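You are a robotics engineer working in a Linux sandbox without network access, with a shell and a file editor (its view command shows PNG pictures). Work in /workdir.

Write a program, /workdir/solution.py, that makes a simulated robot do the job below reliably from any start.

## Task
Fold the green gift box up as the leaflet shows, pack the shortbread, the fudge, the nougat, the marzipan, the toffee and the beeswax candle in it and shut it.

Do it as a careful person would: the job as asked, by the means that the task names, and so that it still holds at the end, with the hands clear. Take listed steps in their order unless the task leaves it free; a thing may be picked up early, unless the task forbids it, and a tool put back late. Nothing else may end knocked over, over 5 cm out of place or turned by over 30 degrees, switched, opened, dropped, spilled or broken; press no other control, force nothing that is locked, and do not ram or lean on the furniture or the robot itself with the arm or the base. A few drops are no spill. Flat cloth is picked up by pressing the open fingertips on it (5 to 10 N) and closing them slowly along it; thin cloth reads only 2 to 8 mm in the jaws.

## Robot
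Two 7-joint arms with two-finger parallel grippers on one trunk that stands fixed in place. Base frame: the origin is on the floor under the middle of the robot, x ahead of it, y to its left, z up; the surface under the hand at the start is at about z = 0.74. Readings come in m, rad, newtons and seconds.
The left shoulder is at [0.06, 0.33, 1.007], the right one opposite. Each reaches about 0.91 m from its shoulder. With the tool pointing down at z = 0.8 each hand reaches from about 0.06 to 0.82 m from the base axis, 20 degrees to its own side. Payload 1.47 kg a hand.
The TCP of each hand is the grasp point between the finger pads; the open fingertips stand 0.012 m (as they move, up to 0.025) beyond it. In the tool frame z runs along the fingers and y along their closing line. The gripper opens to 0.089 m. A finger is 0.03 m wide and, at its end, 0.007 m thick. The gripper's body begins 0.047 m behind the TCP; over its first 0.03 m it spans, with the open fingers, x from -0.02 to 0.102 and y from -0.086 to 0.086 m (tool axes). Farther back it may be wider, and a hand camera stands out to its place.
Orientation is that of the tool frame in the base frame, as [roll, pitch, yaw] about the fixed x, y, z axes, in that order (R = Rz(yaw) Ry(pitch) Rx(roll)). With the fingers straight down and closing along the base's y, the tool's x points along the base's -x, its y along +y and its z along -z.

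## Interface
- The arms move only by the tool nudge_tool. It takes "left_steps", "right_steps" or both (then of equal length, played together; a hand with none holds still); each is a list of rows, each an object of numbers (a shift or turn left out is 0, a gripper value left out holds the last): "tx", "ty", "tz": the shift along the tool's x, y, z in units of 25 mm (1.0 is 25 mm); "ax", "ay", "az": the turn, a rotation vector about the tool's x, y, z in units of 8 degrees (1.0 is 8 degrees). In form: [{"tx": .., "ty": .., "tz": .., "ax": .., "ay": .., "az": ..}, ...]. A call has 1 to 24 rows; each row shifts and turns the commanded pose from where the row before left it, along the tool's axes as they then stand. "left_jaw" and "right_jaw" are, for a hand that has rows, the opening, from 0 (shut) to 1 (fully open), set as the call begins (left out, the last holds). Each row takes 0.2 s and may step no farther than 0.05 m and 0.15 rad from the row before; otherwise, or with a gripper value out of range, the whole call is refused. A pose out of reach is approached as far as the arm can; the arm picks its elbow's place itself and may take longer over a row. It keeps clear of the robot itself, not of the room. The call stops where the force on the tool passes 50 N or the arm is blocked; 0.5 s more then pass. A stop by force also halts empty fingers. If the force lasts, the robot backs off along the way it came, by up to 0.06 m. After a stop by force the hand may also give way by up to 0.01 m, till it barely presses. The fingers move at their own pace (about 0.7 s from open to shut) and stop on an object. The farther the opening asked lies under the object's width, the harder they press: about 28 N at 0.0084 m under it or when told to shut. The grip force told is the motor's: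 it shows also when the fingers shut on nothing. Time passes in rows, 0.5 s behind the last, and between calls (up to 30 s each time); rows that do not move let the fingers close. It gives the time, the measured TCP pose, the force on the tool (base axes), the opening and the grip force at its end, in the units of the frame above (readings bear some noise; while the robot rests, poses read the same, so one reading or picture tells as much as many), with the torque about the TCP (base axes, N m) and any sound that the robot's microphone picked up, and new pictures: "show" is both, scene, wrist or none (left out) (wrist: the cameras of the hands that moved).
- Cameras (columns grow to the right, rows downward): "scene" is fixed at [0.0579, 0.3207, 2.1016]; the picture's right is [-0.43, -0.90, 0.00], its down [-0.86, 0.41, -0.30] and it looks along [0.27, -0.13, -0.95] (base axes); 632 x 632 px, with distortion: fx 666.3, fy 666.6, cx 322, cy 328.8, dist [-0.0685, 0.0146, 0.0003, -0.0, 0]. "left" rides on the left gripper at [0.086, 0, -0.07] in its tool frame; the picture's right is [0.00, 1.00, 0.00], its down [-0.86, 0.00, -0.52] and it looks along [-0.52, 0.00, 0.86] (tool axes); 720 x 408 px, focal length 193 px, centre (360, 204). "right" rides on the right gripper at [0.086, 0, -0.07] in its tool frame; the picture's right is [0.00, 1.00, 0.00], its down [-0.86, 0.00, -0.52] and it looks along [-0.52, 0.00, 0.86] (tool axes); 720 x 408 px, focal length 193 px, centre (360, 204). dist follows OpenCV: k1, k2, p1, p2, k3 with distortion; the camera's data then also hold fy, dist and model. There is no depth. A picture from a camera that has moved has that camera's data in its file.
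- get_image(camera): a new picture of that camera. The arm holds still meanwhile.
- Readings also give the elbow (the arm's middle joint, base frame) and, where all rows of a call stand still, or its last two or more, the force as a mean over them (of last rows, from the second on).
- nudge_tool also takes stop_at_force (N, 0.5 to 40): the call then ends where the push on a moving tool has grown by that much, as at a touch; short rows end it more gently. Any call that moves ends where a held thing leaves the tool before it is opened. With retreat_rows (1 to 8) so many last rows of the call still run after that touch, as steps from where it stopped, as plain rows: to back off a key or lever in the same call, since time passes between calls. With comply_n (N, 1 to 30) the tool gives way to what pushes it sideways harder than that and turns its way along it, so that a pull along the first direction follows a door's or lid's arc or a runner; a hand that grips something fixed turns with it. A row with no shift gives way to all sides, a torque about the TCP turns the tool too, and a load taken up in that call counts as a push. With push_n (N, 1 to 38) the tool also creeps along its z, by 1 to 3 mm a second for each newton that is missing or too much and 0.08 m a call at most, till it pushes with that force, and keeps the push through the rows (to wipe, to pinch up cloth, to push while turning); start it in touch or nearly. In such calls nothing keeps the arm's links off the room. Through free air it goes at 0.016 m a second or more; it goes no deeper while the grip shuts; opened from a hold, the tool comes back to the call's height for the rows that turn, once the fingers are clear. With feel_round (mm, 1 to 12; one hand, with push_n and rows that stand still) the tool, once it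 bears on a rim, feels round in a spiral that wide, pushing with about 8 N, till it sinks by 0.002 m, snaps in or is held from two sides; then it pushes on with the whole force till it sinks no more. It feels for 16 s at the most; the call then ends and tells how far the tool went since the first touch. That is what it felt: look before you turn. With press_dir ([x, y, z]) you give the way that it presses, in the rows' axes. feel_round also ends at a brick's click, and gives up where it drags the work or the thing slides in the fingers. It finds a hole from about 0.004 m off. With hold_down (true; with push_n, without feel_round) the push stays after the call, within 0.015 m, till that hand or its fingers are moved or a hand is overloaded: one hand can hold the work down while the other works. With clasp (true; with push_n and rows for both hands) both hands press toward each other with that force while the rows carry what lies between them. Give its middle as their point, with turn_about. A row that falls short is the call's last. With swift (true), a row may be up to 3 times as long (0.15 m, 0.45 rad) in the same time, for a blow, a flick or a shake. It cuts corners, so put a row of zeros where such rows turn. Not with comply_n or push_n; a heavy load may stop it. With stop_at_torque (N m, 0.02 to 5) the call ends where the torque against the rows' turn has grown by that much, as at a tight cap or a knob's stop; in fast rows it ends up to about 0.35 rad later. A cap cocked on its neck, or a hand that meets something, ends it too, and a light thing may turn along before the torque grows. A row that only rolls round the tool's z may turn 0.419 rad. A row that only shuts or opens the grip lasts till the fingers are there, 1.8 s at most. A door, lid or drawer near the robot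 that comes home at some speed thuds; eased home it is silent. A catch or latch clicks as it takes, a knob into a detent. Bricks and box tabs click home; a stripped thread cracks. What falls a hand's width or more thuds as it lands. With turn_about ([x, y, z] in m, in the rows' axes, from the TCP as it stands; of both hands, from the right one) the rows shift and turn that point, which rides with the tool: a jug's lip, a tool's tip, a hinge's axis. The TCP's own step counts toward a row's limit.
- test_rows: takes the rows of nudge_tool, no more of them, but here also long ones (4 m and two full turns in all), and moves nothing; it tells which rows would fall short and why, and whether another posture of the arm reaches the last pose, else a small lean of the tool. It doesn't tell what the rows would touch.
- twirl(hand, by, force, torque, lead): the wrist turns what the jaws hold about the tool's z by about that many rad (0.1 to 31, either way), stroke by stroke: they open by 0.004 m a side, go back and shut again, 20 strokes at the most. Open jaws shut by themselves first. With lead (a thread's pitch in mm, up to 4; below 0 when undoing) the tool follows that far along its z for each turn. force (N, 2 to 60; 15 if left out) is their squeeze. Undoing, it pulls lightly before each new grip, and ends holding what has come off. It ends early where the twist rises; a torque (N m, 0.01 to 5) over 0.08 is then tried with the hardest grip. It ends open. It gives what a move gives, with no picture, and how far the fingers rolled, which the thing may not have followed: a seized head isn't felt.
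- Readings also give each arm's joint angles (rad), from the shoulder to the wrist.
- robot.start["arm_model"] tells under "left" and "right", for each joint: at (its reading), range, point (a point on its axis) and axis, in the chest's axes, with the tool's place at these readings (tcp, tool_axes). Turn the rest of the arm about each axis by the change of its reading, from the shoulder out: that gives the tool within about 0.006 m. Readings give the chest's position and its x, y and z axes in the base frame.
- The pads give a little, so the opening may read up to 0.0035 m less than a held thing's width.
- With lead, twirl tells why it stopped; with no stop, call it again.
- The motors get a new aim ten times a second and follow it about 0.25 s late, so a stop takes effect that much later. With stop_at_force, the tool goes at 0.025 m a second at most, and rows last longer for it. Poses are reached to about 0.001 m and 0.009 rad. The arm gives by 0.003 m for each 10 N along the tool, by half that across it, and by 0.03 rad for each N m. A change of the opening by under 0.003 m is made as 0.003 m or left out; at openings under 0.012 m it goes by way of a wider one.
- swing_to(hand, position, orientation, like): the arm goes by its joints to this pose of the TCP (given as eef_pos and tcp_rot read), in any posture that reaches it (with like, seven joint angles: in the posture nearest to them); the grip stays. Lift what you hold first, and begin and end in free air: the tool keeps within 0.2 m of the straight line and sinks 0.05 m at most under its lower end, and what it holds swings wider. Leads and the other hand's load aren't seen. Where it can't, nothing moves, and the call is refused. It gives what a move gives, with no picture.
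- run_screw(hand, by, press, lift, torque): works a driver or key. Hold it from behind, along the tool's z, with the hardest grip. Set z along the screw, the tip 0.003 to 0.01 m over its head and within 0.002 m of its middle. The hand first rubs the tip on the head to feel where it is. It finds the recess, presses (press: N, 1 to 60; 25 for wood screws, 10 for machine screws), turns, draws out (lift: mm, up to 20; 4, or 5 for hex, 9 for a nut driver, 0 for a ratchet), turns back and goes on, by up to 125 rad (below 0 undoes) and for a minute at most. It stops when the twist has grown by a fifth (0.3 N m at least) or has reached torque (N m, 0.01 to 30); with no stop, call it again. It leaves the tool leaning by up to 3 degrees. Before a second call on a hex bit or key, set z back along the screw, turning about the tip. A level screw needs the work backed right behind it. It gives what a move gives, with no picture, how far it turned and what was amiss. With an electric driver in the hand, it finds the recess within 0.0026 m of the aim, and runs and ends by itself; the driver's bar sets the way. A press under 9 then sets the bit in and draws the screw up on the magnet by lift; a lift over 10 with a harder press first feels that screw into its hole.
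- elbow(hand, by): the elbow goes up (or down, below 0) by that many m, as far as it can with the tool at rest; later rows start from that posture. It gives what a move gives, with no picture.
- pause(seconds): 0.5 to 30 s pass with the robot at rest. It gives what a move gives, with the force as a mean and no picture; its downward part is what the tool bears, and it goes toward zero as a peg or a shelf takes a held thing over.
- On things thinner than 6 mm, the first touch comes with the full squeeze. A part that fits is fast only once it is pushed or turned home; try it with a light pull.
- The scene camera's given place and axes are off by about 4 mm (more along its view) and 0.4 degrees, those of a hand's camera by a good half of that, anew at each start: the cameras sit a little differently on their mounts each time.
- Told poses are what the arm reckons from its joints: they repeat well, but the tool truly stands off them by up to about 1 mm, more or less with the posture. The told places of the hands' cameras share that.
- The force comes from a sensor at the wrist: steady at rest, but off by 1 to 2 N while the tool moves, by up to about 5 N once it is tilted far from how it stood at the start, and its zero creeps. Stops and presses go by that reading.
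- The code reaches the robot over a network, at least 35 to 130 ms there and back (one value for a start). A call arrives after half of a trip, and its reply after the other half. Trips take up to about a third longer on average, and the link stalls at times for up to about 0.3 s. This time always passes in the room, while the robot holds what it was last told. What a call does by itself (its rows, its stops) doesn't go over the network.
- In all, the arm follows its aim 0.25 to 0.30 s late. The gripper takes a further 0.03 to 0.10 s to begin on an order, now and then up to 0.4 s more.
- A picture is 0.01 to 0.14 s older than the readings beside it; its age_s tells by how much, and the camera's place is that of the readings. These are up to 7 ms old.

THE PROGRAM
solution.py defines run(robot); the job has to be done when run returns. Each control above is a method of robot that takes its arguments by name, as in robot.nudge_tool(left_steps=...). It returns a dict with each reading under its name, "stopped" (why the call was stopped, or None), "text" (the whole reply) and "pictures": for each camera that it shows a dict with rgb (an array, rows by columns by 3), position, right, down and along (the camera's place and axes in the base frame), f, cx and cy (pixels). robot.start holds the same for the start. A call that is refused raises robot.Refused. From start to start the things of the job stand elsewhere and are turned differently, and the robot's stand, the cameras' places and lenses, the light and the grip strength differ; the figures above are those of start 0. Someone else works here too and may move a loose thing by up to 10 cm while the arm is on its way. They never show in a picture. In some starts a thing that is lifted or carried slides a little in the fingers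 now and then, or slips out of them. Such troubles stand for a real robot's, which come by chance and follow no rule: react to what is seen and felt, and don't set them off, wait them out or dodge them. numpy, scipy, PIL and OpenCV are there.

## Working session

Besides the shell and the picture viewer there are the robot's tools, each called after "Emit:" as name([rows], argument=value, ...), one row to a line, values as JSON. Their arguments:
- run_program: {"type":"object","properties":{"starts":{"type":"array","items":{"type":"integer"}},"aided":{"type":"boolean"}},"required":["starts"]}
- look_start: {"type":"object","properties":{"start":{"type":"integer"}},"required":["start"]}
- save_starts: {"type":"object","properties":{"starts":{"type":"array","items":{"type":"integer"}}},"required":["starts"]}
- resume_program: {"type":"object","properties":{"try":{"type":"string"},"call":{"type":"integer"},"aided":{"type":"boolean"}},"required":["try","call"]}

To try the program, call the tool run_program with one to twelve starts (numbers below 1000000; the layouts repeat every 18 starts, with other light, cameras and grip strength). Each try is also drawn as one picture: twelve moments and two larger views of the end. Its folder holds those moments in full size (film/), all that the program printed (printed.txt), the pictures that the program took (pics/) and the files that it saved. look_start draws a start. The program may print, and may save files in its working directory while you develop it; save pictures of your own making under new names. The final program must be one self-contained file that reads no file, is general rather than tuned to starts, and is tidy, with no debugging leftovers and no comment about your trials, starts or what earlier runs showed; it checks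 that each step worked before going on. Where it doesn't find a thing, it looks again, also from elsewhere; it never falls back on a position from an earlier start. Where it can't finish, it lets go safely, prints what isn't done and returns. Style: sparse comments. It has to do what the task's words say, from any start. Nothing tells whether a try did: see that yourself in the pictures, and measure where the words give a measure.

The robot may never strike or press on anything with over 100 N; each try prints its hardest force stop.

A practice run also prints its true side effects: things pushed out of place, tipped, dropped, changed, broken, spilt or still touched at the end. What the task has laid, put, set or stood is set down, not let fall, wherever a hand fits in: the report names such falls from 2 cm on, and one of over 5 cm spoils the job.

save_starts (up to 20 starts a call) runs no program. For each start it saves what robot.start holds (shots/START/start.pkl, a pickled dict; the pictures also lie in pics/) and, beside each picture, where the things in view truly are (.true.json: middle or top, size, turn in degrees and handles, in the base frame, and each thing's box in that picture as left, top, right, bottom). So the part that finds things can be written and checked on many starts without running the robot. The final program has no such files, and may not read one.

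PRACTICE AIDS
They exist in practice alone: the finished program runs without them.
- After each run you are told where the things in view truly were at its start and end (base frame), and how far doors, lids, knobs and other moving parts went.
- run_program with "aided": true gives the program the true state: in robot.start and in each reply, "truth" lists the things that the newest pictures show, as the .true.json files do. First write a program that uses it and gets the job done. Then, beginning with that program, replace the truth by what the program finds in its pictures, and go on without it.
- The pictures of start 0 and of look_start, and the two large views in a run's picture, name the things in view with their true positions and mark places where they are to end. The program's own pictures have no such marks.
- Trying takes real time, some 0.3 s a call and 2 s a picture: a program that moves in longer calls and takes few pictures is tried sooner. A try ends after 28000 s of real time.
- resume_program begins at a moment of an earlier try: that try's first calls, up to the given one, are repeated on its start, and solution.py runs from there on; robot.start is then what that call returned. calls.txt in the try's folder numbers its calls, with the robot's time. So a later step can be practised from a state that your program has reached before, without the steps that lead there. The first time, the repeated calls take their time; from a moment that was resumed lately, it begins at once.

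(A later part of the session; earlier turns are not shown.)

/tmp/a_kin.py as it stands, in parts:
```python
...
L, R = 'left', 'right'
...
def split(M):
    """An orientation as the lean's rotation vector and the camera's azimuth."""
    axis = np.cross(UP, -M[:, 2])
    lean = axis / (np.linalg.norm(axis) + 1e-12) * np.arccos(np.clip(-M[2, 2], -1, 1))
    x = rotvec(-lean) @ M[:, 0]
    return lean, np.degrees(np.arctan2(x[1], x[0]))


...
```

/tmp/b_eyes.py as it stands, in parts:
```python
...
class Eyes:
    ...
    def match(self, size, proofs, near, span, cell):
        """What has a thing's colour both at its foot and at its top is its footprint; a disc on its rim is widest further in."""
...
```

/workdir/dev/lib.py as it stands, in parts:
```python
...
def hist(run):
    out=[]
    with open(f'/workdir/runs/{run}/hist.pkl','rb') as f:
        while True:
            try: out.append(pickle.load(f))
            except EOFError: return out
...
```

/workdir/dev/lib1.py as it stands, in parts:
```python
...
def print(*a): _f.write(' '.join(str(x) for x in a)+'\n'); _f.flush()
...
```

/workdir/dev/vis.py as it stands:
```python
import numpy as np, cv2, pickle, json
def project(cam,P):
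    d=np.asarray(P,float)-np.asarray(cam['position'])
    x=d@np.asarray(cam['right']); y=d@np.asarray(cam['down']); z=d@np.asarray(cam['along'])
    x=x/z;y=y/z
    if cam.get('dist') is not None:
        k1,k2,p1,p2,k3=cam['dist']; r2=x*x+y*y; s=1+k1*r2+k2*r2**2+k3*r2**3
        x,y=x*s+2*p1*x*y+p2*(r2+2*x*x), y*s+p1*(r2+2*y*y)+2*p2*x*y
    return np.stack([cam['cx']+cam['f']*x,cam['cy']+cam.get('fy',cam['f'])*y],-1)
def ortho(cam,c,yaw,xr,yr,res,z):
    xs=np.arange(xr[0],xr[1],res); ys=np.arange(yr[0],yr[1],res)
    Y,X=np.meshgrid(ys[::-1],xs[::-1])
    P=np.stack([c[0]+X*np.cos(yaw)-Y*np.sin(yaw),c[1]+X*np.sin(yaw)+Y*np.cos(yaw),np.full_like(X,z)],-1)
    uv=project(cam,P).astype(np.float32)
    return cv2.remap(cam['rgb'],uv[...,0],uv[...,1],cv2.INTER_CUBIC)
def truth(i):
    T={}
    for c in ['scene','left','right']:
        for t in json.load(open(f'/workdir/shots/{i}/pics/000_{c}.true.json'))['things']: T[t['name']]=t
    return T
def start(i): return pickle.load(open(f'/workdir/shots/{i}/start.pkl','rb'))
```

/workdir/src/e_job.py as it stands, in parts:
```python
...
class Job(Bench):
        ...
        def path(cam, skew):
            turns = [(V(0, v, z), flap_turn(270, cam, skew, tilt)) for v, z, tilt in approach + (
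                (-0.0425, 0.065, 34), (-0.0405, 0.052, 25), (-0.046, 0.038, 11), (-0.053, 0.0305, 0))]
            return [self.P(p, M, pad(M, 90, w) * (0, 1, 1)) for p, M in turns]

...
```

```bash
cd /workdir && cat src/d_bench.py
```

```text
Way = namedtuple('Way', 'hand jaw keys detail cost')
# To slide the box: where a wall is pinched, the azimuth along that wall, and the x, y and yaw that suit both arms best.
MOORINGS = {'front wall': (V(0, -0.0735, 0.028), 0, V(0.47, 0.02, 8)), 'near side': (V(-HALF_U, 0, 0.028), 270, V(0.47, 0.14, 8))}
SPRUNG = {'front wall': 52, 'wall top': 47, 'inner wall': 70}


class Bench:
    """Keeps track of the box and the things, and brings the hands to their work."""

    def __init__(self, robot):
        self.robot, self.g, self.eyes = robot, Hands(robot), Eyes(robot.start)
        self.box, self.things, self.held, self.last_seen = self.eyes.box, {}, None, None
        self.doing, self.creases = 'finding the box', ['near side']
        self.moored, self.fallen = {}, None
        self.chosen, self.spoilt = None, []

    @property
    def centre(self):
        return V(*self.box.state[:2], TABLE)

    @property
    def axes(self):
        return rot(UP, self.box.state[2])

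    def P(self, p, M, point=TIP):
        """The TCP pose that puts a point of the tool at p; p and M are in the box's frame."""
        M = self.axes @ M
        return self.centre + self.axes @ np.asarray(p, float) - M @ point, M

    def local(self, p):
        return (p - self.centre) @ self.axes

    def at(self, h, point=TIP):
        p, M = self.g.pose(h)
        return self.local(p + M @ point)

    def force(self, h):
        return self.g.wrench(h)[:3] @ self.axes

    def pictures(self, hands=(L, R)):
        return [view for h in hands for view in self.eyes.views(self.robot.get_image(camera=h))]

    def take_stock(self):
        """Tell the planner what stands on the table."""
        rim, things = self.box.outline(), [t.middle for t in self.things.values()]
        high = np.r_[0, np.flatnonzero(rim[:, 2] > TABLE + 0.01)[::2]]
        points = np.vstack([rim[high]] + things)
        self.g.obstacles = points, points, np.repeat((0.002, 0.028), (len(high), len(things)))
        self.g.yielding = np.r_[self.box.hangs_on(self.creases[0])[high], np.zeros(len(things))]
        for h in (L, R):
            self.g.straighten(h)

    def weigh(self, ways):
        """Make the ways dearer that have been broken off more than once."""
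        for way in ways:
            times = sum(old.hand == way.hand and np.trace(old.keys[0][1].T @ way.keys[0][1]) > 2.98 for old in self.spoilt)
            yield way._replace(cost=way.cost + 0.25 * max(0, times - 1))

    def go(self, ways, stay=None):
        """Choose the best of some ways to do a thing and take the hand to its first pose."""
        g, best = self.g, (-9, None, None, 0)
        self.take_stock()
        hopes = [(g.glance(way.hand, way.keys, way.jaw)[0], way) for way in self.weigh(ways)]
        for hope, way in sorted(((s - way.cost, way) for s, way in hopes if s > 0.1), key=lambda x: -x[0])[:25]:
            if hope < best[0] + 0.1:
                break
            score, moves, _ = g.plan([(way.hand, way.keys[0], way.jaw)], stay=stay or g.carrying,
                                     onward=lambda state: g.rate(way.hand, way.keys, way.jaw, state)[0])
            if score > 0.1 and score - way.cost > best[0]:
                best = score - way.cost, way, moves, score
        if best[1] is None:
            raise Stopped('there is no free way for a hand')
        note(f'arrange {best[1].hand} score {best[3]:.2f} cost {best[1].cost:.2f} 0 moves {len(best[2])} {np.round(split(self.axes.T @ best[1].keys[0][1])[1])}')  # DEV
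        self.chosen = best[1]
        return self.chosen if g.travel(best[2]) else None

    def bring(self, h, poses):
        return self.go([Way(h, self.g.jaw[h], poses, None, 0)])

    def look_down(self, h, place, height, turn=0):
        """Take a hand to where its camera overlooks a place."""
        cams = [(90 if h == L else 270) + turn + t for t in (0, 30, -30, 60, -60)]
        shifts = [V(x, y, 0) for x in (0, 0.06, -0.06, -0.12) for y in (0, 0.08, -0.08)]
        self.go([Way(h, WMAX, [(V(*place[:2], TABLE + height) + 0.04 * az(cam) + d, ori(cam))], None, 0.04 * i + 3 * np.linalg.norm(d))
                 for i, cam in enumerate(cams) for d in shifts])

    def survey(self):
        """Find the blank, learn how the hand cameras sit, and map the table around it."""
        g, eyes, box = self.g, self.eyes, self.box
        first, waiting = eyes.views(self.robot.start), [L, R]
        g.move({h: [(np.maximum(p, V(-9, -9, 1.07)), M)] for h, (p, M) in g.cmd.items()})
        for h, y in ((L, 0.32), (R, -0.22), (L, 0.36), (R, -0.26)):
            if h in waiting and g.swing(h, (V(0.46, y, 1.07), ori(90 if h == L else 285))):
                waiting.remove(h)
        if waiting:
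            raise Failed('the arms cannot take up their posture')
        views = self.pictures()
        box.state[:3] = 0.47, 0.17, 0
        box.state = eyes.fit(eyes.search(views + first, 0.27, 60), views)
        self.find_things(THINGS, views[1:])
        g.fence = eyes.back_line(views + first, self.things)
        # The leaflet behind the blank leans well back; what stands beside it may be nearly upright.
        g.slopes = np.interp(g.fence[:, 1] - (self.centre + self.axes @ V(0, 0.066, 0))[1], (-0.13, -0.11), (0.14, 0.5))
        for _ in range(3):
            views = []
            for turn, height in ((45, 0.2), (-35, 0.16)):
                self.look_down(L, self.centre + self.axes @ V(0, 0.13, 0), height, turn)
                self.look_down(R, self.centre + self.axes @ V(0, -0.09, 0), height, -turn)
                views += self.pictures()
                self.find_things(THINGS.keys() - self.things.keys(), views[-1:])
            box.state = eyes.fit(eyes.search(views[2:], 0.15, 30), views, calibrate=True)
            self.last_seen = box.state.copy()
            self.seen('survey', views)  # DEV
            if all(eyes.fits(box.state, [view]) for view in views):
                return
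        raise Failed('the flat box is not found')

    def gauge(self, h, spot):
        """Press on the flat card to learn by how much a hand's told height is off."""
        turns = [(ori(t + (90 if h == L else 270)), abs(t) / 600) for t in range(-90, 91, 30)]
        M = self.go([Way(h, 0, self.stance(spot, M), M, cost) for M, cost in turns]).detail
        self.confirm()
        self.hold(h, spot, M, 12)
        self.g.rise[h] += np.clip(CARD - 0.0002 - self.at(h)[2], -0.004, 0.004)
        note('rise', h, self.g.rise[h])  # DEV
        self.g.sync(h)
        self.let_go()
        return True

    def find_things(self, names, views):
        """Take note of the things that show plainly. Returns the best sighting of each, however faint."""
        sightings = {name: self.eyes.find(name, views, self.centre - V(0, 0.24, 0), 0.36, THINGS[name]) for name in names}
        for name, thing in sightings.items():
            self.spotted(name, views, thing)  # DEV
            if thing.score > 0.6:
                self.things[name] = thing
        return sightings

    def update(self, state):
        """Take the box to be in a new state; what is packed goes with it."""
        turn, inside = state[2] - self.box.state[2], {name: self.local(t.middle) for name, t in self.things.items() if self.packed(name)}
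        self.box.state = state
        for name, p in inside.items():
            self.things[name] = self.things[name]._replace(middle=self.centre + self.axes @ p, yaw=self.things[name].yaw + turn)

    def see(self, *folded):
        """Look where the box is and how its creases stand; those named may be at any angle.
        Tells whether it has moved, or the hands had to move for a better view."""
        eyes, box = self.eyes, self.box
        for turn in (0, 40, -40, 80):
            views = self.pictures()
            state = eyes.track(box.state, views, folded)
            if not eyes.fits(state, views, 3.5):
                rocked, halves = box.state.copy(), [box.slot('base'), box.slot('back wall')]
                rocked[halves] = rocked[halves[::-1]]
                guesses = eyes.search(views, 0.14, 35), rocked, self.last_seen, np.r_[state[:3], self.last_seen[3:]]
                state = max([state] + [eyes.track(guess, views, folded) for guess in guesses], key=lambda s: eyes.score(s, views) + 8 * (s is state))
            doubt = False
            if box.locked and not self.sprung():
                sprung = state.copy()
                sprung[[box.slot(name) for name in SPRUNG]] = list(SPRUNG.values())
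                state = max(state, eyes.track(sprung, views, ()), key=lambda s: eyes.score(s, views) + 16 * (s is state))
                doubt = turn == 0 and state[box.slot('front wall')] < 70
            self.seen(folded, views, state)  # DEV
            if eyes.fits(state, views) and not doubt:
                moved = turn != 0 or (np.abs(state - box.state)[:3] > (0.012, 0.012, 4)).any()
                self.update(state)
                self.last_seen = state.copy()
                if moved:
                    self.let_go()
                return moved
            folded = box.names
            self.let_go()
            for h, v in ((L, 0.13), (R, -0.1)):
                if h != self.g.carrying:
                    self.look_down(h, self.centre + V(0, v, 0), 0.24, turn)
        raise Failed('the box is not recognised')

    def stance(self, spot, M):
        pose = self.P(spot, M, lowest(M))
        return [raised(pose, 0.06), pose]

    def stances(self, spots):
        turns = ((0, 0), (0, -35), (0, 35), (60, -35), (-60, 35), (60, 0), (-60, 0), (90, -70), (-90, 70))
        return {h: [((*spot, CARD), ori(to + cam, lean, to + off)) for lean in (25, 33) for cam, off in turns for spot in spots[h]]
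                for h, to in ((L, 90), (R, 270)) if h in spots}

    def pair(self, ways, stances):
        """The best pair of a way to work and a stance for the other hand, with the moves that lead there."""
        g, rated, pairs = self.g, {}, []
        self.take_stock()
        for h in {OTHER[way.hand] for way in ways}:
            options = [(s, 0.15 + 0.002 * i) for i, s in enumerate(stances[h])]
            if self.held and self.held[0] == h and any(self.held[1] == s[0] for s in stances[h]):
                options.append((self.held[1:], 0))
            rated[h] = [(s, cost) + g.glance(h, self.stance(*s)[1:], 0) for s, cost in options]
        for way in self.weigh(ways):
            score, body = g.glance(way.hand, way.keys, way.jaw, folding=True)
            mine = [(min(score, steady, segment_gaps(body, other).min() / 0.025), cost, s)
                    for s, cost, steady, other in rated[OTHER[way.hand]] if min(score, steady) > 0.1]
            pairs += sorted(((hope - cost - way.cost, cost, way, s) for hope, cost, s in mine if hope > 0), key=lambda x: -x[0])[:5]
        best = -9, None
        for hope, cost, way, s in sorted(pairs, key=lambda x: -x[0])[:30]:
            if hope < best[0] + 0.1:
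                break
            holder, stance = OTHER[way.hand], self.stance(*s)
            work = [(holder, stance, 0)] * (cost > 0) + [(way.hand, way.keys, way.jaw)]
            score, moves, state = g.plan([(h, poses[0], w) for h, poses, w in work],
                                         self.held[0] if cost and self.held else None, None if cost else holder)
            for h, poses, w in work:
                if score > 0:
                    more, state = g.rate(h, poses, w, state, folding=h != holder)
                    score = min(score, more)
            if score > 0.15 and score - cost - way.cost > best[0]:
                best = score - cost - way.cost, way, s, cost > 0, moves
                kept = score, cost  # DEV
        if best[1] is None:
            raise Stopped('the arms cannot reach this fold')
        note(f'arrange {best[1].hand} score {kept[0]:.2f} cost {best[1].cost:.2f} {kept[1]:.2f} moves {len(best[4])} hold {best[2][0]} {np.round(split(best[2][1])[1])} {np.round(np.degrees(split(best[2][1])[0]))}')  # DEV
        return best[1:]

    def arrange(self, ways, stances, force=23):
        """Take one hand to its work and hold the box down with the other."""
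        way, stance, anew, moves = self.pair(ways, stances)
        self.chosen = way
        if anew:
            self.let_go()
        self.g.travel(moves)
        self.confirm()
        self.hold(OTHER[way.hand], *stance, force)
        if anew:
            self.confirm()
        return way

    def confirm(self):
        if self.see() or self.sprung():
            raise Stopped('the box has moved or sprung open')

    def sprung(self):
        return self.box.locked and self.box['front wall'] < 70

    def hold(self, h, spot, M, force):
        g, pose = self.g, self.stance(spot, M)[1]
        # An arm that gives by much more than this counts as blocked.
        force = min(force, 0.033 / np.linalg.norm(g.loaded(h, pose, UP, lowest(M))[0] - pose[0]))
        if not self.held:
            g.move({h: [raised(pose, 0.04)] + landing(raised(pose, 0.006))})
            g.tare(h)
            g.move({h: [pose, g.loaded(h, pose, force * UP, lowest(M))]}, step=0.005)
        self.held = h, spot, M
        for _ in range(3):
            self.rep(h, 'hold', lowest(M))  # DEV
            lack = force - g.wrench(h)[2]
            if abs(lack) < 4:
                return
            g.move({h: [g.loaded(h, g.cmd[h], lack * UP, lowest(M))]}, step=0.005)
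        raise Stopped('the box cannot be held down')

    def let_go(self):
        if self.held:
            h, self.held = self.held[0], None
            pose = self.g.pose(h)
            self.g.move({h: [pose, raised(pose, 0.004), raised(pose, 0.06)]})

    def holds(self, h, force=2.5):
        return self.g.last[h + '_finger_force'] > force and self.g.width(h) > 0.012

    def back_off(self):
        """Set down what is carried, open the fingers and lift both hands off the work."""
        g, h = self.g, self.g.carrying
        if h and self.holds(h):
            g.move({h: [g.shifted(h, (0.007 - self.at(h)[2]) * UP)]}, step=0.01, stop_at_force=5)
        g.carrying = self.held = None
        for h in (R, L):
            pose, w = g.pose(h), g.width(h)
            p, M = raised(pose, np.clip(0.13 - self.at(h)[2], 0.01, 0.1))
            g.move({h: [pose] * 3 + [(p, M), (0.9 * p + 0.1 * g.park(h)[0], M)]}, step=0.015, jaw={h: np.clip(w + 0.015, 0.04, WMAX) * (w > 0.002)})

    def berth(self, wish):
        """The place (x, y, yaw) nearest to wish that the box can be slid to with room to work around it."""
        start, rim = self.box.state[:3], self.local(self.box.outline()[::2])

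        def gaps(place):
            P = rim @ rot(UP, place[2]).T + V(*place[:2], TABLE)
            things = [t.beside(P).min() for name, t in self.things.items() if not self.packed(name)]
            return V(min(things, default=1), (self.g.back(P[:, 1]) - P[:, 0]).min())

        def cost(place):
            lack = np.maximum(0, (0.024, 0.05) - gaps(place)) / 0.012
            return (((place - wish) / (0.1, 0.1, 15)) ** 2).sum() + lack @ lack + np.abs(place - start) @ (4, 4, 0.02)

        depth, least = max(0.262, self.g.back(start[1]) - start[0]), np.minimum(gaps(start) - 0.001, 0.006)
        places = [start + (x, y, yaw) for x in np.linspace(-0.08, 0.08, 17) for y in np.linspace(-0.135, 0.06, 14) for yaw in range(-24, 25, 4)]
        for place in sorted((p for p in places if self.g.back(start[1]) - p[0] <= depth + 1e-6), key=cost):
            if all((gaps(start + t * (place - start)) >= least).all() for t in (0.2, 0.4, 0.6, 0.8, 1)):
                return place

    def packed(self, name):
        return name in self.things and (np.abs(self.local(self.things[name].middle)[:2]) < (0.08, 0.055)).all()

    def moor(self):
        """Bring the box to a good place to work at, unless it still lies where it was last brought to."""
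        box = self.box
        wall = next((name for name in MOORINGS if box[name] > 74 and box['base'] + box['lid'] < 12), None)
        if wall and (np.abs(box.state[:3] - self.moored.get(wall, np.inf)) > (0.03, 0.04, 10)).any():
            try:
                self.slide(*MOORINGS[wall])
            finally:
                self.moored = {wall: box.state[:3].copy()}

    def slide(self, p, along, wish):
        """Pinch an upright wall at p and slide the box over the table towards the place wished for."""
        g, shift = self.g, self.berth(wish) - self.box.state[:3]
        note('berth', self.box.state[:3], shift)  # DEV
        if (np.abs(shift) < (0.008, 0.02, 5)).all():
            return

        def poses(M, part):
            turns = [(t * V(*shift[:2], 0), rot(UP, t * shift[2])) for t in np.linspace(0, part, 5)]
            return [self.P(d @ self.axes + turn @ p, turn @ M) for d, turn in turns]

        self.let_go()
        turns = [(ori(cam, lean, to), lean / 100) for cam in (along, along + 180) for lean, to in ((0, 0), (12, along), (12, along + 180))]
        way = self.go([Way(h, 0.04, [raised(poses(M, part)[0], 0.045)] + poses(M, part), (M, part), cost + 0.8 * (1 - part) + 0.1 * (h == L))
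                       for h in (L, R) for M, cost in turns for part in (1, 0.5)])
        self.confirm()
        h, path = way.hand, poses(*way.detail)
        g.move({h: [raised(path[0], 0.035), path[0]]}, step=0.02)
        g.grip(h, 0)
        self.rep(h, 'pinch')  # DEV
        g.move({h: path[1:]}, step=0.012)
        g.grip(h, 0.04)
        g.move({h: [raised(path[-1], 0.06)]})
        self.update(np.r_[self.box.state[:3] + way.detail[1] * shift, self.box.state[3:]])
        self.confirm()
```

```bash
cd /workdir && cat src/c_rig.py; cat src/z_dev.py
```

```text
class Failed(Exception):
    """The job cannot be finished."""


class Stopped(Failed):
    """A step was broken off and may be tried again."""


def lowest(M, w=0):
    """The fingertip corner (tool frame) that lies lowest with the tool turned by M."""
    return V(-0.015 * np.clip(M[2, 0] * 20, -1, 1), -(w / 2 + 0.007) * np.clip(M[2, 1] * 20, -1, 1), tip_ext(w))


def raised(pose, dz):
    return pose[0] + dz * UP, pose[1]


def landing(pose):
    """The end of a way down, in ever shorter steps."""
    return [raised(pose, dz) for dz in (0.016, 0.005, 0)]


def beside_gripper(pose, w, P):
    """How far points lie outside the gripper and its camera."""
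    q = (P - pose[0]) @ pose[1]
    behind = tip_ext(w) - q[:, 2]
    thick = np.interp(behind, (0.03, 0.045, 0.075, 0.1), (0.015, 0.02, 0.02, 0.036))
    wide = w / 2 + np.interp(behind, (0.005, 0.007, 0.03, 0.045, 0.07), (0.007, 0.014, 0.014, 0.021, 0.055 - 0.13 * w))
    camera = np.linalg.norm(q - (0.09, 0, -0.072), axis=1) - 0.023
    return np.minimum(camera, np.max([np.abs(q[:, 0]) - thick, np.abs(q[:, 1]) - wide, -behind], 0))


class Hands:
    """Moves both arms through poses (position, rotation matrix) and finds free ways for them."""

    def __init__(self, robot):
        self.robot, self.last, self.rise = robot, robot.start, {L: 0, R: 0}
        self.arm = {h: Arm(robot.start, h) for h in (L, R)}
        self.cmd = {h: self.pose(h) for h in (L, R)}
        self.jaw = {h: self.width(h) for h in (L, R)}
        self.zero = {h: np.zeros(6) for h in (L, R)}
        self.fence = self.slopes = self.obstacles = self.yielding = self.carrying = None

    def pose(self, h):
        return self.last[h + '_eef_pos'] + self.rise[h] * UP, Rot.from_euler('xyz', self.last[h + '_tcp_rot']).as_matrix()

    def joints(self, h):
        return np.array(self.last[h + '_joint angles'])

    def width(self, h):
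        return self.last[h + '_gripper_width']

    def wrench(self, h):
        return np.r_[self.last[h + '_ft_force'], self.last[h + '_torque']] - self.zero[h]

    def tare(self, h):
        self.zero[h] = self.zero[h] + self.wrench(h)

    def call(self, control, **args):
        self.last = getattr(self.robot, control)(**args)
        trace(self, control, args)  # DEV
        return self.last

    def wait(self, seconds):
        self.call('pause', seconds=seconds)

    def sync(self, h):
        """Work the commanded pose out from the measured one and the load."""
        p, M = self.pose(h)
        w = self.wrench(h)
        d, r = self.arm[h].give(self.joints(h), w[:3], w[3:])
        self.cmd[h] = p - d, rotvec(-r) @ M

    def loaded(self, h, pose, force, point):
        """The command that holds the tool at pose while force acts on that point of it."""
        q = self.arm[h].ik(pose, self.joints(h))
        d, r = self.arm[h].give(self.joints(h) if q is None else q, force, np.cross(pose[1] @ point, force))
        return pose[0] - d, rotvec(-r) @ pose[1]

    def move(self, paths, step=0.04, jaw=None, jolts=1, **mode):
        """Lead the hands through lists of poses. Tells whether a touch that was felt for, or a lost load, ended the move."""
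        seq, jaw = {h: [self.cmd[h]] for h in paths}, jaw or {}
        for i in range(max(map(len, paths.values()))):
            legs = {h: (seq[h][-1], P[min(i, len(P) - 1)]) for h, P in paths.items()}
            turns = {h: logrot(a[1].T @ b[1]) for h, (a, b) in legs.items()}
            n = int(np.ceil(max(max(np.linalg.norm(b[0] - a[0]) / step, np.linalg.norm(turns[h]) / 0.148, 1e-3)
                                for h, (a, b) in legs.items()) - 1e-6))
            for h, (a, b) in legs.items():
                seq[h] += [(a[0] + (b[0] - a[0]) * k / n, a[1] @ rotvec(turns[h] * k / n)) for k in range(1, n + 1)]
        for h, S in seq.items():
            Q, state, total = self.follow(h, S, self.joints(h))[0], self.state(), len(S) - 1
            if Q and self.gap(h, Q, jaw.get(h, self.jaw[h]), state) < min(0, self.gap(h, Q[:1], self.jaw[h], state) - 0.002):
                raise Stopped('the arms would meet')
        for first in range(0, total, 24):
            end, args = min(total, first + 24), dict(mode)
            for h, S in seq.items():
                rows = [np.r_[a[1].T @ (b[0] - a[0]) / 0.025, logrot(a[1].T @ b[1]) / D(8)]
                        for a, b in zip(S[first:end], S[first + 1:end + 1])]
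                args[h + '_steps'] = [dict(zip(('tx', 'ty', 'tz', 'ax', 'ay', 'az'), map(float, r))) for r in rows]
                if h in jaw:
                    self.jaw[h] = jaw[h]
                    args[h + '_jaw'] = float(np.clip(jaw[h] / WMAX, 0, 1))
                self.cmd[h] = S[end]
            stopped, meant = self.call('nudge_tool', **args)['stopped'], dict(self.cmd)
            stopped = stopped or 'out of reach' * ('out of reach' in self.last['text'])
            for h in (L, R):
                if stopped or ('push_n' in mode and h in seq):
                    self.sync(h)
            # Card that lay between the fingers counts as a held thing, and a jolt may trip the hand that holds the box down.
            jolted = jolts > 0 and any(f'{OTHER[h]} hand): the force on the tool passed' in stopped for h in seq)
            if jolted or ('left the tool' in stopped and not self.carrying):
                here = np.argmin([sum(np.linalg.norm(S[k][0] - self.cmd[h][0]) for h, S in seq.items()) for k in range(first, end)])
                for h in meant.keys() - seq.keys():
                    self.move({h: [meant[h]]}, 0.005, jolts=0)
                return self.move({h: S[first + here + 1:] for h, S in seq.items()}, min(1.1 * step, 0.049), jaw, jolts - jolted, **mode)
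            if 'left the tool' in stopped or (stopped and 'stop_at_force' in mode):
                return True
            if stopped:
                raise Stopped(stopped)
        return False

    def grip(self, h, w):
        self.move({h: [self.cmd[h]] * 3}, jaw={h: w})

    def shifted(self, h, d):
        return self.cmd[h][0] + d, self.cmd[h][1]

    def swing(self, h, pose):
        try:
            self.call('swing_to', hand=h, position=(pose[0] - self.rise[h] * UP).tolist(), like=self.arm[h].solve(pose).tolist(),
                      orientation=Rot.from_matrix(pose[1]).as_euler('xyz').tolist())
        except self.robot.Refused:
            return False
        self.cmd[h] = self.pose(h) if self.last['stopped'] else pose
        return not self.last['stopped']

    def straighten(self, h):
        """Bring an elbow that has drifted back up, if there is room for that."""
        q, goal, w = self.joints(h), self.arm[h].solve(self.cmd[h]), self.jaw[h]
        if not -0.3 < q[2] < 1 and goal is not None and self.arm[h].slack(goal) > 0.1:
            Q = np.linspace(q, goal, 9)
            body = self.body(h, Q, w)
            if self.room(body, fingers=True) > 1 and self.gap(h, Q, w, self.state()) > 0.02 and body[1][:, 2].min() > TABLE + 0.07:
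                note('straighten', h, q.round(2))  # DEV
                self.swing(h, self.cmd[h])

    def state(self):
        return {h: (self.joints(h), self.cmd[h], self.jaw[h]) for h in (L, R)}

    def follow(self, h, poses, q):
        """The joint angles along a list of poses, and how safely the arm gets through them (1: well)."""
        arm, Q = self.arm[h], []
        for pose in poses:
            q = arm.ik(pose, q)
            if q is None:
                return None, -9
            Q.append(q)
        return Q, min(min(arm.slack(q) / 0.12, (abs(q[5]) - 0.05) / 0.2, (arm.cramp(pose, q) - 0.004) / 0.02) for pose, q in zip(poses, Q))

    def body(self, h, Q, w):
        return tuple(np.concatenate(x) for x in zip(*(self.arm[h].capsules(q, w) for q in Q)))

    def gap(self, h, Q, w, state):
        q, _, wide = state[OTHER[h]]
        return segment_gaps(self.body(h, Q, w), self.body(OTHER[h], [q], wide)).min()

    def room(self, body, fingers=False, folding=False):
        """How clear (1: well) an arm stays of the leaning stands behind the fence, and of the work that it isn't folding."""
        P, r = np.vstack([body[0], body[1], (body[0] + body[1]) / 2]), np.tile(body[2], 3)
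        high, slope = P[:, 2] - TABLE, np.interp(P[:, 1] - r, self.fence[:, 1], self.slopes)
        before = (self.back(P[:, 1]) + slope * np.minimum(high, STAND) - P[:, 0]) / np.hypot(1, slope)
        before = np.where(high > STAND, np.hypot(np.maximum(before, 0), high - STAND), before)
        low = ((body[2] > 0.02) | fingers) & (np.minimum(body[0], body[1])[:, 2] - body[2] < self.obstacles[0][:, 2].max() + 0.03)
        work = (segment_gaps([x[low] for x in body], self.obstacles) + folding * self.yielding).min(initial=1)
        return min((before - r).min() + 0.002, work) / 0.008

    def back(self, y):
        return np.interp(y, self.fence[:, 1], self.fence[:, 0])

    def glance(self, h, poses, w, **how):
        """A quick rating of some poses by themselves, and the room that the arm takes up in them."""
        q = self.arm[h].solve(poses[0], self.joints(h))
        Q, score = (None, -9) if q is None else self.follow(h, poses, q)
        if score <= 0:
            return score, None
        body = self.body(h, Q, w)
        return min(score, self.room(body, **how), 1), body

    def rate(self, h, poses, w, state, beat=0, **how):
        """How safe a path is (1: well clear of everything), and the state after it."""
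        Q, score = self.follow(h, poses, state[h][0])
        if score <= beat:
            return score, None
        score = min(score, 1, self.gap(h, Q, w, state) / 0.022, self.room(self.body(h, Q, w), **how))
        return score, {**state, h: (Q[-1], poses[-1], w)}

    def legs(self, start, goal, floor):
        """The straight ways between two poses, turning either way round, with the fingertips above floor and a load level."""
        (la, ca), (lb, cb) = split(start[1]), split(goal[1])
        a, b = (np.maximum(p + M @ TIP, V(-9, -9, TABLE + floor)) for p, M in (start, goal))
        short = (cb - ca + 180) % 360 - 180
        for turn in (short, short - np.copysign(360, short)):
            n = int(np.ceil(max(np.linalg.norm(b - a) / 0.04, np.hypot(D(turn), np.linalg.norm(lb - la)) / 0.142, 1)))
            spin, poses = turn if self.carrying else 0, []
            for t in np.linspace(0, 1, n + 1):
                M = rotvec(rot(UP, t * spin) @ ((1 - t) * la + t * rot(UP, -spin) @ lb)) @ ori(ca + t * turn)
                poses.append((a + t * (b - a) - M @ TIP, M))
            yield poses

    def park(self, h):
        return V(0.36, 0.53 if h == L else -0.25, 0.95), ori(70 if h == L else -40)

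    def route(self, h, goal, w, state):
        """The best free way to a pose: its score, its poses and the state after it."""
        start = state[h][1]
        mid = (start[0] + goal[0]) / 2
        away = V(-0.04, 0.08 if h == L else -0.08, 0.03)
        vias = [(mid + d, M) for d in (away, 2 * away, V(0.06, away[1], 0.06)) for M in (goal[1], start[1])]
        best, clear = (0, None, None), max(0.085, self.obstacles[0][:, 2].max() - TABLE + 0.025)
        for via, floor in product([None] + vias + [self.park(h)], (0.072, clear) if self.carrying else (clear, 0.075)):
            if via is None:
                ways = self.legs(start, goal, floor)
            else:
                ways = (a + b for a in self.legs(start, via, floor) for b in self.legs(via, goal, floor))
            for way in ways:
                ahead = way if way[0][0][2] > start[0][2] + 0.035 else way[1:]
                score, after = self.rate(h, ahead + [goal], w, state, best[0], fingers=floor < clear)
                if score > best[0] + 0.05:
                    best = score, way + [goal], after
                if best[0] >= 0.7:
                    return best
        return best

    def plan(self, goals, lifting=None, stay=None, onward=lambda state: 1):
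        """Free ways for a list of (hand, pose, jaw), in either order; onward rates the work that follows.
        Unless it is to stay, a hand may first make way."""
        other = OTHER[goals[0][0]]
        orders = [goals, goals[::-1]][:len(goals)] + [[(other, self.park(other), self.jaw[other])] + goals] * (other != stay)
        best, now = (0, None, None), self.state()
        if lifting:
            pose = raised(self.pose(lifting), 0.06)
            now[lifting] = self.arm[lifting].ik(pose, now[lifting][0]), pose, 0
        for order in orders:
            state, total, moves = now, 1, []
            for h, goal, w in order:
                score, way, state = self.route(h, goal, w, state)
                total = min(total, score)
                moves.append((h, way, w))
                if total <= best[0]:
                    break
            else:
                total = min(total, onward(state))
            if total > best[0] + 0.05:
                best = total, moves, state
            if best[0] >= 0.7:
                break
        return best

    def travel(self, moves):
        """Go along planned ways. Returns False if a carried thing was lost."""
        for h, way, w in moves:
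            if self.move({h: way + way[-1:]}, step=0.045, jaw={h: w}):
                return False
            (p, M), goal = self.pose(h), way[-1]
            if np.linalg.norm(p - goal[0]) > 0.002 or np.linalg.norm(logrot(M @ goal[1].T)) > 0.015:
                note('resync', np.round((p - goal[0]) * 1000, 1), np.round(logrot(M @ goal[1].T), 3))  # DEV
                self.cmd[h] = p, M
                self.move({h: [goal] * 2})
            self.tare(h)
        return True


import pickle, time
np.set_printoptions(precision=3, suppress=True, linewidth=200)
_f = open('log.txt', 'w')
_h = open('hist.pkl', 'wb')
TRUTH, CALLS, FRESH = {}, [0], set()
NAMES = {'left side': 'near side', 'right side': 'far side', 'left front ear': 'near front ear', 'right front ear': 'far front ear',
         'left back ear': 'near back ear', 'right back ear': 'far back ear', 'left lid wing': 'near wing', 'right lid wing': 'far wing', 'lid flap': 'tuck'}
SNAP = True


def note(*a):
    _f.write(' '.join(str(x) for x in a) + '\n'); _f.flush()


def keep(*a):
    pickle.dump(a, _h); _h.flush()


def learn(o):
    for t in o.get('truth', []) or []:
        n = t['name'][15:] if 'now' in t else t['name']
        TRUTH[NAMES.get(n, n)] = t; FRESH.add(NAMES.get(n, n))


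def trace(g, control, args):
    o = g.last; CALLS[0] += 1; FRESH.clear()
    for l in o['text'].split('\n'):
        if l.strip() and not l.startswith(('clock', 'left_', 'right_', 'chest', 'stopped in', 'left joints', 'right joints')) and ('stops so far' not in l or o['stopped']): note('   |', l[:220])
    if o['stopped']: note('   stopped:', o['stopped'][:150])
    keep('call', CALLS[0], control, {k: v for k, v in args.items() if 'steps' not in k}, {k: v for k, v in o.items() if k not in ('pictures', 'text', 'truth')})
    gap = segment_gaps(*[g.arm[h].capsules(g.joints(h), g.width(h)) for h in (L, R)]).min()
    if gap < 0.008: note(f'   GAP {gap:.3f}')


def short(n):
    return n if ' ' not in n else ''.join(w[0] for w in n.split()) + ('g' if 'wing' in n else '')


def angles():
    return ' '.join(f"{short(n)}={t['now']:.0f}" for n, t in sorted(TRUTH.items()) if n in FRESH and 'now' in t and abs(t['now']) > 0.5)


def _pictures(s, hands=(L, R)):
    views = []
    for h in hands:
        o = s.robot.get_image(camera=h); CALLS[0] += 1; learn(o); views += s.eyes.views(o)
        views[-1].number = CALLS[0]
    return views


def cams(views):
    return [(v.hand, getattr(v, 'number', 0), {k: x for k, x in v.picture.items() if k != 'rgb'}) for v in views]


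def _rep(s, h, tag='', point=TIP, snap=False):
    if snap and SNAP and TRUTH and not DRY(s):
        views = s.pictures([R if h == R or tag in ('pushed', 'cradle', 'down') else L])
        keep('snap', CALLS[0], tag, cams(views), s.box.state.copy(), dict(TRUTH), set(FRESH), dict(s.eyes.mount), s.eyes.gain)
    note(f"#{CALLS[0]} {tag} t={s.g.last['clock']} {h[0]} p={np.round(s.at(h, point) * 1000, 1)} F={np.round(s.force(h), 1)} ", angles())


def DRY(s):
    return getattr(s.robot, 'dry', False) is True


def true_state(s):
    x = s.box.state.copy(); b = TRUTH['green gift box']
    for n in s.box.names:
        if n in FRESH and (s.box[n] or abs(TRUTH[n]['now']) > 3): x[s.box.slot(n)] = TRUTH[n]['now']
    x[:3] = *b['centre'][:2], b['yaw']
    if b['tilt'] > 5:
        x[:2] -= HALF_V * (1 - np.cos(D(b['tilt']))) * az(b['yaw'] + 90)[:2]
        x[s.box.slot('base')] = b['tilt']; x[s.box.slot('back wall')] = 0
    return x


def _seen(s, folded, views, state=None):
    if DRY(s): return None
    st = s.box.state if state is None else state
    keep('see', CALLS[0], folded, cams(views), s.box.state.copy(), dict(TRUTH), set(FRESH), dict(s.eyes.mount), s.eyes.gain)
    keep('job', CALLS[0], {n: tuple(t) for n, t in s.things.items()}, s.held, (s.g.fence, s.g.slopes), dict(s.g.cmd), dict(s.g.jaw), dict(s.g.zero), st, dict(s.g.rise))
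    text = f"#{CALLS[0]} see {folded} t={s.g.last['clock']} agree={s.eyes.agreement(st, views).sum(1).round()} d={((st - s.box.state)[:3] * (1000, 1000, 1)).round(1)}"
    if not TRUTH:
        note(text, ' '.join(f'{short(n)}={st[s.box.slot(n)]:.0f}' for n in s.box.names if st[s.box.slot(n)]))
        return state
    x = true_state(s); e = st - x
    note(text, 'err', (e[:3] * (1000, 1000, 1)).round(1), ' '.join(f'{short(n)}={x[i]:.0f}' + (f'({e[i]:+.0f})' if abs(e[i]) > 3 else '') + '?' * (n not in FRESH and n != 'base') for n in s.box.names for i in [s.box.slot(n)] if st[i] or x[i]))


def _spotted(s, name, views, sighting):
    if DRY(s): return
    keep('spot', CALLS[0], name, cams(views), s.box.state.copy(), dict(TRUTH), set(FRESH), dict(s.eyes.mount), s.eyes.gain, tuple(sighting))
    text = f'#{CALLS[0]} spot{len(views)} {name.split()[-1]} {sighting.score:.2f} local {(s.local(sighting.middle) * 1000).round(1)} {sighting.yaw}' + ' SIDE' * (sighting.size != THINGS[name])
    if name in FRESH:
        t = TRUTH[name]; text += f" err {((sighting.middle[:2] - t['centre'][:2]) * 1000).round(1)} {(sighting.yaw - t['yaw'] + 90) % 180 - 90:.0f} tilt {t['tilt']} z {t['foot_top_z']}"
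    note(text)


Bench.rep, Bench.seen, Bench.pictures, Bench.spotted = _rep, _seen, _pictures, _spotted
```

```bash
cd /workdir && for d in runs/0[6-8]*_start*; do [ -f $d/log.txt ] && awk -v d=$d '/^STEP/{s=$0} /passed its limit/{match($0,/\((left|right) hand\)/); h=substr($0,RSTART,RLENGTH); match($0,/at [0-9]+ N/); print d, substr(s,6,40), h, substr($0,RSTART,RLENGTH)}' $d/log.txt; done; ls runs | wc -l; ls -d runs/0[6-8]*_start* | wc -l
python - <<'E'
import sys; sys.path.insert(0,'dev')
from lib import *
for r in hist('085_start318'):
    if r[0]=='call' and 195<=r[1]<=206:
        o=r[4]; print(r[1],o['clock'],np.array(o['left_eef_pos'])*1000,o['left_ft_force'],o['left_torque'],o['right_gripper_width'],o['stopped'])
E
```

```text
runs/060_start211 folding the near side ('near side',) (left hand) at 50 N
runs/060_start211 folding the near side ('near side',) (left hand) at 50 N
runs/070_start215 locking the front wall () (left hand) at 50 N
runs/070_start216 creasing the inner wall ('inner wall',) (left hand) at 50 N
runs/070_start219 locking the front wall () (left hand) at 50 N
runs/070_start219 locking the front wall () (left hand) at 58 N
runs/070_start223 folding the far side ('far side',) (right hand) at 50 N
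runs/081_start234 locking the front wall () (left hand) at 50 N
runs/081_start234 locking the front wall () (left hand) at 50 N
runs/081_start236 creasing the inner wall ('inner wall',) (left hand) at 50 N
runs/081_start250 shutting the lid () (right hand) at 51 N
runs/085_start318 locking the front wall () (left hand) at 73 N
249
71
195 306.6 [559.2 102.5 819.5] [-9.9, 0.8, 31.0] [0.0, 0.19, -0.03] 0.0128 None
196 307.6 [559.4 102.6 819.4] [-11.7, 0.5, 36.1] [0.0, 0.21, -0.04] 0.0128 None
197 308.9 [560.3 102.8 819.4] [-9.8, 0.3, 35.2] [-0.04, 0.18, 0.0] 0.0156 None
198 310.1 [560.8 103.4 818.9] [-8.7, 0.3, 34.5] [-0.04, 0.12, -0.01] 0.0092 None
199 311.3 [560.6 104.1 817.1] [-7.2, 0.6, 30.8] [-0.06, 0.16, -0.04] 0.0159 None
200 312.9 [560.7 110.6 807.2] [-0.4, 0.7, 0.4] [-0.05, 0.02, 0.01] 0.0096 stopped in row 3 (left hand): the force on the tool passed its limit at 73 N (the readings are from after the stop); the commanded pose is now the measured one
201 314.1 [560.8 110.3 807.2] [-0.9, 5.6, 16.2] [-0.17, 0.03, -0.04] 0.0096 None
202 315.1 [560.8 110.2 807.2] [-0.4, 5.2, 15.8] [-0.16, 0.0, -0.06] 0.0096 None
203 316.3 [561.  109.2 807.2] [0.7, 3.6, 15.5] [-0.13, 0.02, -0.06] 0.0164 None
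204 317.5 [561.  109.8 807.2] [0.5, 4.9, 15.6] [-0.17, 0.05, -0.04] 0.0096 None
205 318.9 [561.2 108.8 807.3] [1.2, 2.9, 15.1] [-0.14, 0.07, -0.06] 0.0164 None
206 320.2 [557.  100.3 868.8] [0.4, -0.2, 0.0] [0.04, 0.06, -0.02] 0.0164 None
```

```bash
cd /workdir && python - <<'E'
import glob,re
import numpy as np
for d in sorted(glob.glob('runs/0[7-8]*_start*')):
    try: L=open(d+'/log.txt').read().split('\n')
    except: continue
    out=[]
    for l in L:
        m=re.match(r'#\d+ (L|press \S+) t=\S+ l p=\[(.*?)\] F=\[(.*?)\]',l)
        if m:
            p=np.array(m[2].split(),float);F=np.array(m[3].split(),float)
            if m[1]=='L': out.append(f'L({p[0]:.0f},{p[1]:.0f},{p[2]:.0f}|{F[0]:.0f},{F[1]:.0f},{F[2]:.0f})')
            else:
                if out and out[-1][0]=='P': out.pop()
                out.append(f'P{m[1][-2:]}({p[0]:.0f},{p[1]:.0f},{p[2]:.0f}|{F[0]:.0f},{F[1]:.0f},{F[2]:.0f})')
        elif 'click' in l: out.append('c'*l.count('click'))
        elif 'passed its limit' in l and out and out[-1][0] in 'LPc': out.append('STOP')
        elif l.startswith('STEP') and out and out[-1]!='/': out.append('/')
    print(d[5:],' '.join(out))
E
```

```text
070_start212 P15(82,-71,50|-10,2,32) L(82,-70,50|-9,2,31) cc L(83,-70,48|-6,1,27) L(83,-70,48|-6,1,27) /
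070_start213 P21(82,-71,50|-10,-0,36) L(82,-71,49|-9,-0,34) cc L(82,-71,48|-8,-1,32) L(83,-71,48|-7,-1,32) /
070_start214 P21(82,-66,41|-5,4,21) L(83,-65,41|-4,4,20) cc L(83,-65,40|-2,3,18) L(83,-65,40|-2,4,19) /
070_start215 P15(83,-70,51|-8,2,34) L(83,-69,50|-8,2,33) cc L(84,-69,49|-6,2,30) L(84,-68,48|-5,1,28) /
070_start216 P18(84,-70,50|-6,-2,37) L(85,-69,49|-4,-2,34) cc L(86,-69,48|-3,-1,31) L(86,-69,48|-2,-2,31) /
070_start217 P15(81,-71,52|-9,1,32) L(82,-71,52|-9,1,32) cc L(82,-70,51|-6,1,29) L(82,-70,51|-6,0,29) /
070_start218 P12(81,-71,52|-9,2,32) L(82,-70,52|-8,2,30) cc L(83,-70,51|-7,2,28) L(83,-70,51|-6,1,27) /
070_start219 P18(82,-70,51|-11,2,36) L(82,-69,51|-10,2,35) cc L(83,-68,48|-7,2,30) STOP L(84,-63,39|-0,5,13) /
070_start220 P12(83,-71,52|-10,-0,33) L(84,-70,52|-9,0,32) cc L(84,-70,51|-8,-0,29) L(85,-70,51|-7,0,29) /
070_start221 P18(81,-70,50|-10,0,31) L(81,-70,50|-9,1,31) cc L(82,-69,48|-7,0,27) L(82,-69,48|-6,0,26) /
070_start222 P18(80,-71,49|-9,-0,33) L(80,-70,49|-9,1,33) cc L(81,-70,48|-7,0,30) L(82,-70,48|-7,1,30) /
070_start223 P15(82,-70,52|-11,2,36) L(82,-70,52|-10,3,35) cc L(83,-70,51|-9,2,33) L(83,-70,51|-8,2,32) /
075_start214 
076_start214 
077_start214 
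078_start214 
079_start214 
080_start214 
081_start224 P18(82,-69,50|-8,2,33) L(82,-69,50|-7,3,32) cc L(83,-68,49|-6,2,29) L(83,-68,48|-6,3,30) /
081_start225 P21(82,-70,51|-9,0,34) L(83,-68,50|-8,-0,34) cc L(83,-68,48|-7,0,30) L(83,-68,48|-6,0,29) /
081_start226 P15(83,-70,52|-10,0,34) L(83,-70,52|-9,1,33) cc L(83,-70,51|-7,1,31) L(84,-70,50|-6,1,30) /
081_start227 P18(83,-71,52|-9,0,31) L(84,-71,52|-7,-0,30) cc L(84,-70,51|-6,-0,29) L(84,-70,51|-6,-0,28) /
081_start228 P21(81,-72,49|-11,1,36) L(82,-71,49|-10,0,35) cc L(82,-71,48|-9,-0,33) L(83,-71,48|-8,-0,33) /
081_start229 P18(82,-72,50|-11,-1,37) L(83,-71,49|-8,-1,34) cc L(83,-71,48|-7,-2,32) L(84,-71,48|-7,-1,32) /
081_start230 P18(80,-71,49|-11,-0,34) L(80,-71,49|-10,-0,33) cc L(81,-71,48|-9,-1,31) L(81,-71,48|-8,-1,30) /
081_start232 P18(83,-71,52|-9,-1,32) L(84,-70,52|-8,-0,32) cc L(84,-70,51|-7,-0,29) L(84,-70,51|-6,-1,28) /
081_start234 P12(83,-69,51|-7,1,26) STOP P15(81,-72,52|-11,-1,34) L(82,-71,52|-11,-1,33) cc L(82,-70,51|-9,-0,31) L(82,-70,50|-8,-1,30) /
081_start236 P15(81,-71,49|-10,-0,33) L(81,-71,49|-8,-1,32) cc L(81,-71,48|-7,-2,30) L(82,-71,48|-6,-1,30) /
081_start250 P21(83,-70,49|-8,-1,36) L(85,-69,49|-6,-0,34) cc L(85,-69,48|-4,-0,32) L(85,-69,48|-5,-0,31) /
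081_start254 P15(81,-71,50|-9,0,32) L(82,-70,49|-8,0,31) cc L(82,-70,48|-7,-0,29) L(82,-70,48|-7,-0,28) /
084_start318 P18(80,-71,50|-9,-0,31) L(81,-71,49|-8,-0,30) cc L(81,-70,48|-6,-0,28) L(82,-70,48|-6,-0,28) /
085_start228 P18(83,-69,51|-8,1,32) L(84,-69,50|-7,2,32) cc L(84,-68,49|-5,1,28) L(84,-68,49|-6,1,28) /
085_start309 P18(82,-72,49|-11,-0,36) L(82,-71,49|-10,0,35) cc L(83,-70,48|-8,-0,32) L(84,-70,48|-7,-0,31) /
085_start318 P21(83,-70,51|-12,2,36) L(84,-69,51|-9,1,34) cc STOP L(85,-62,39|-0,5,16) L(85,-62,39|1,4,15) /
```

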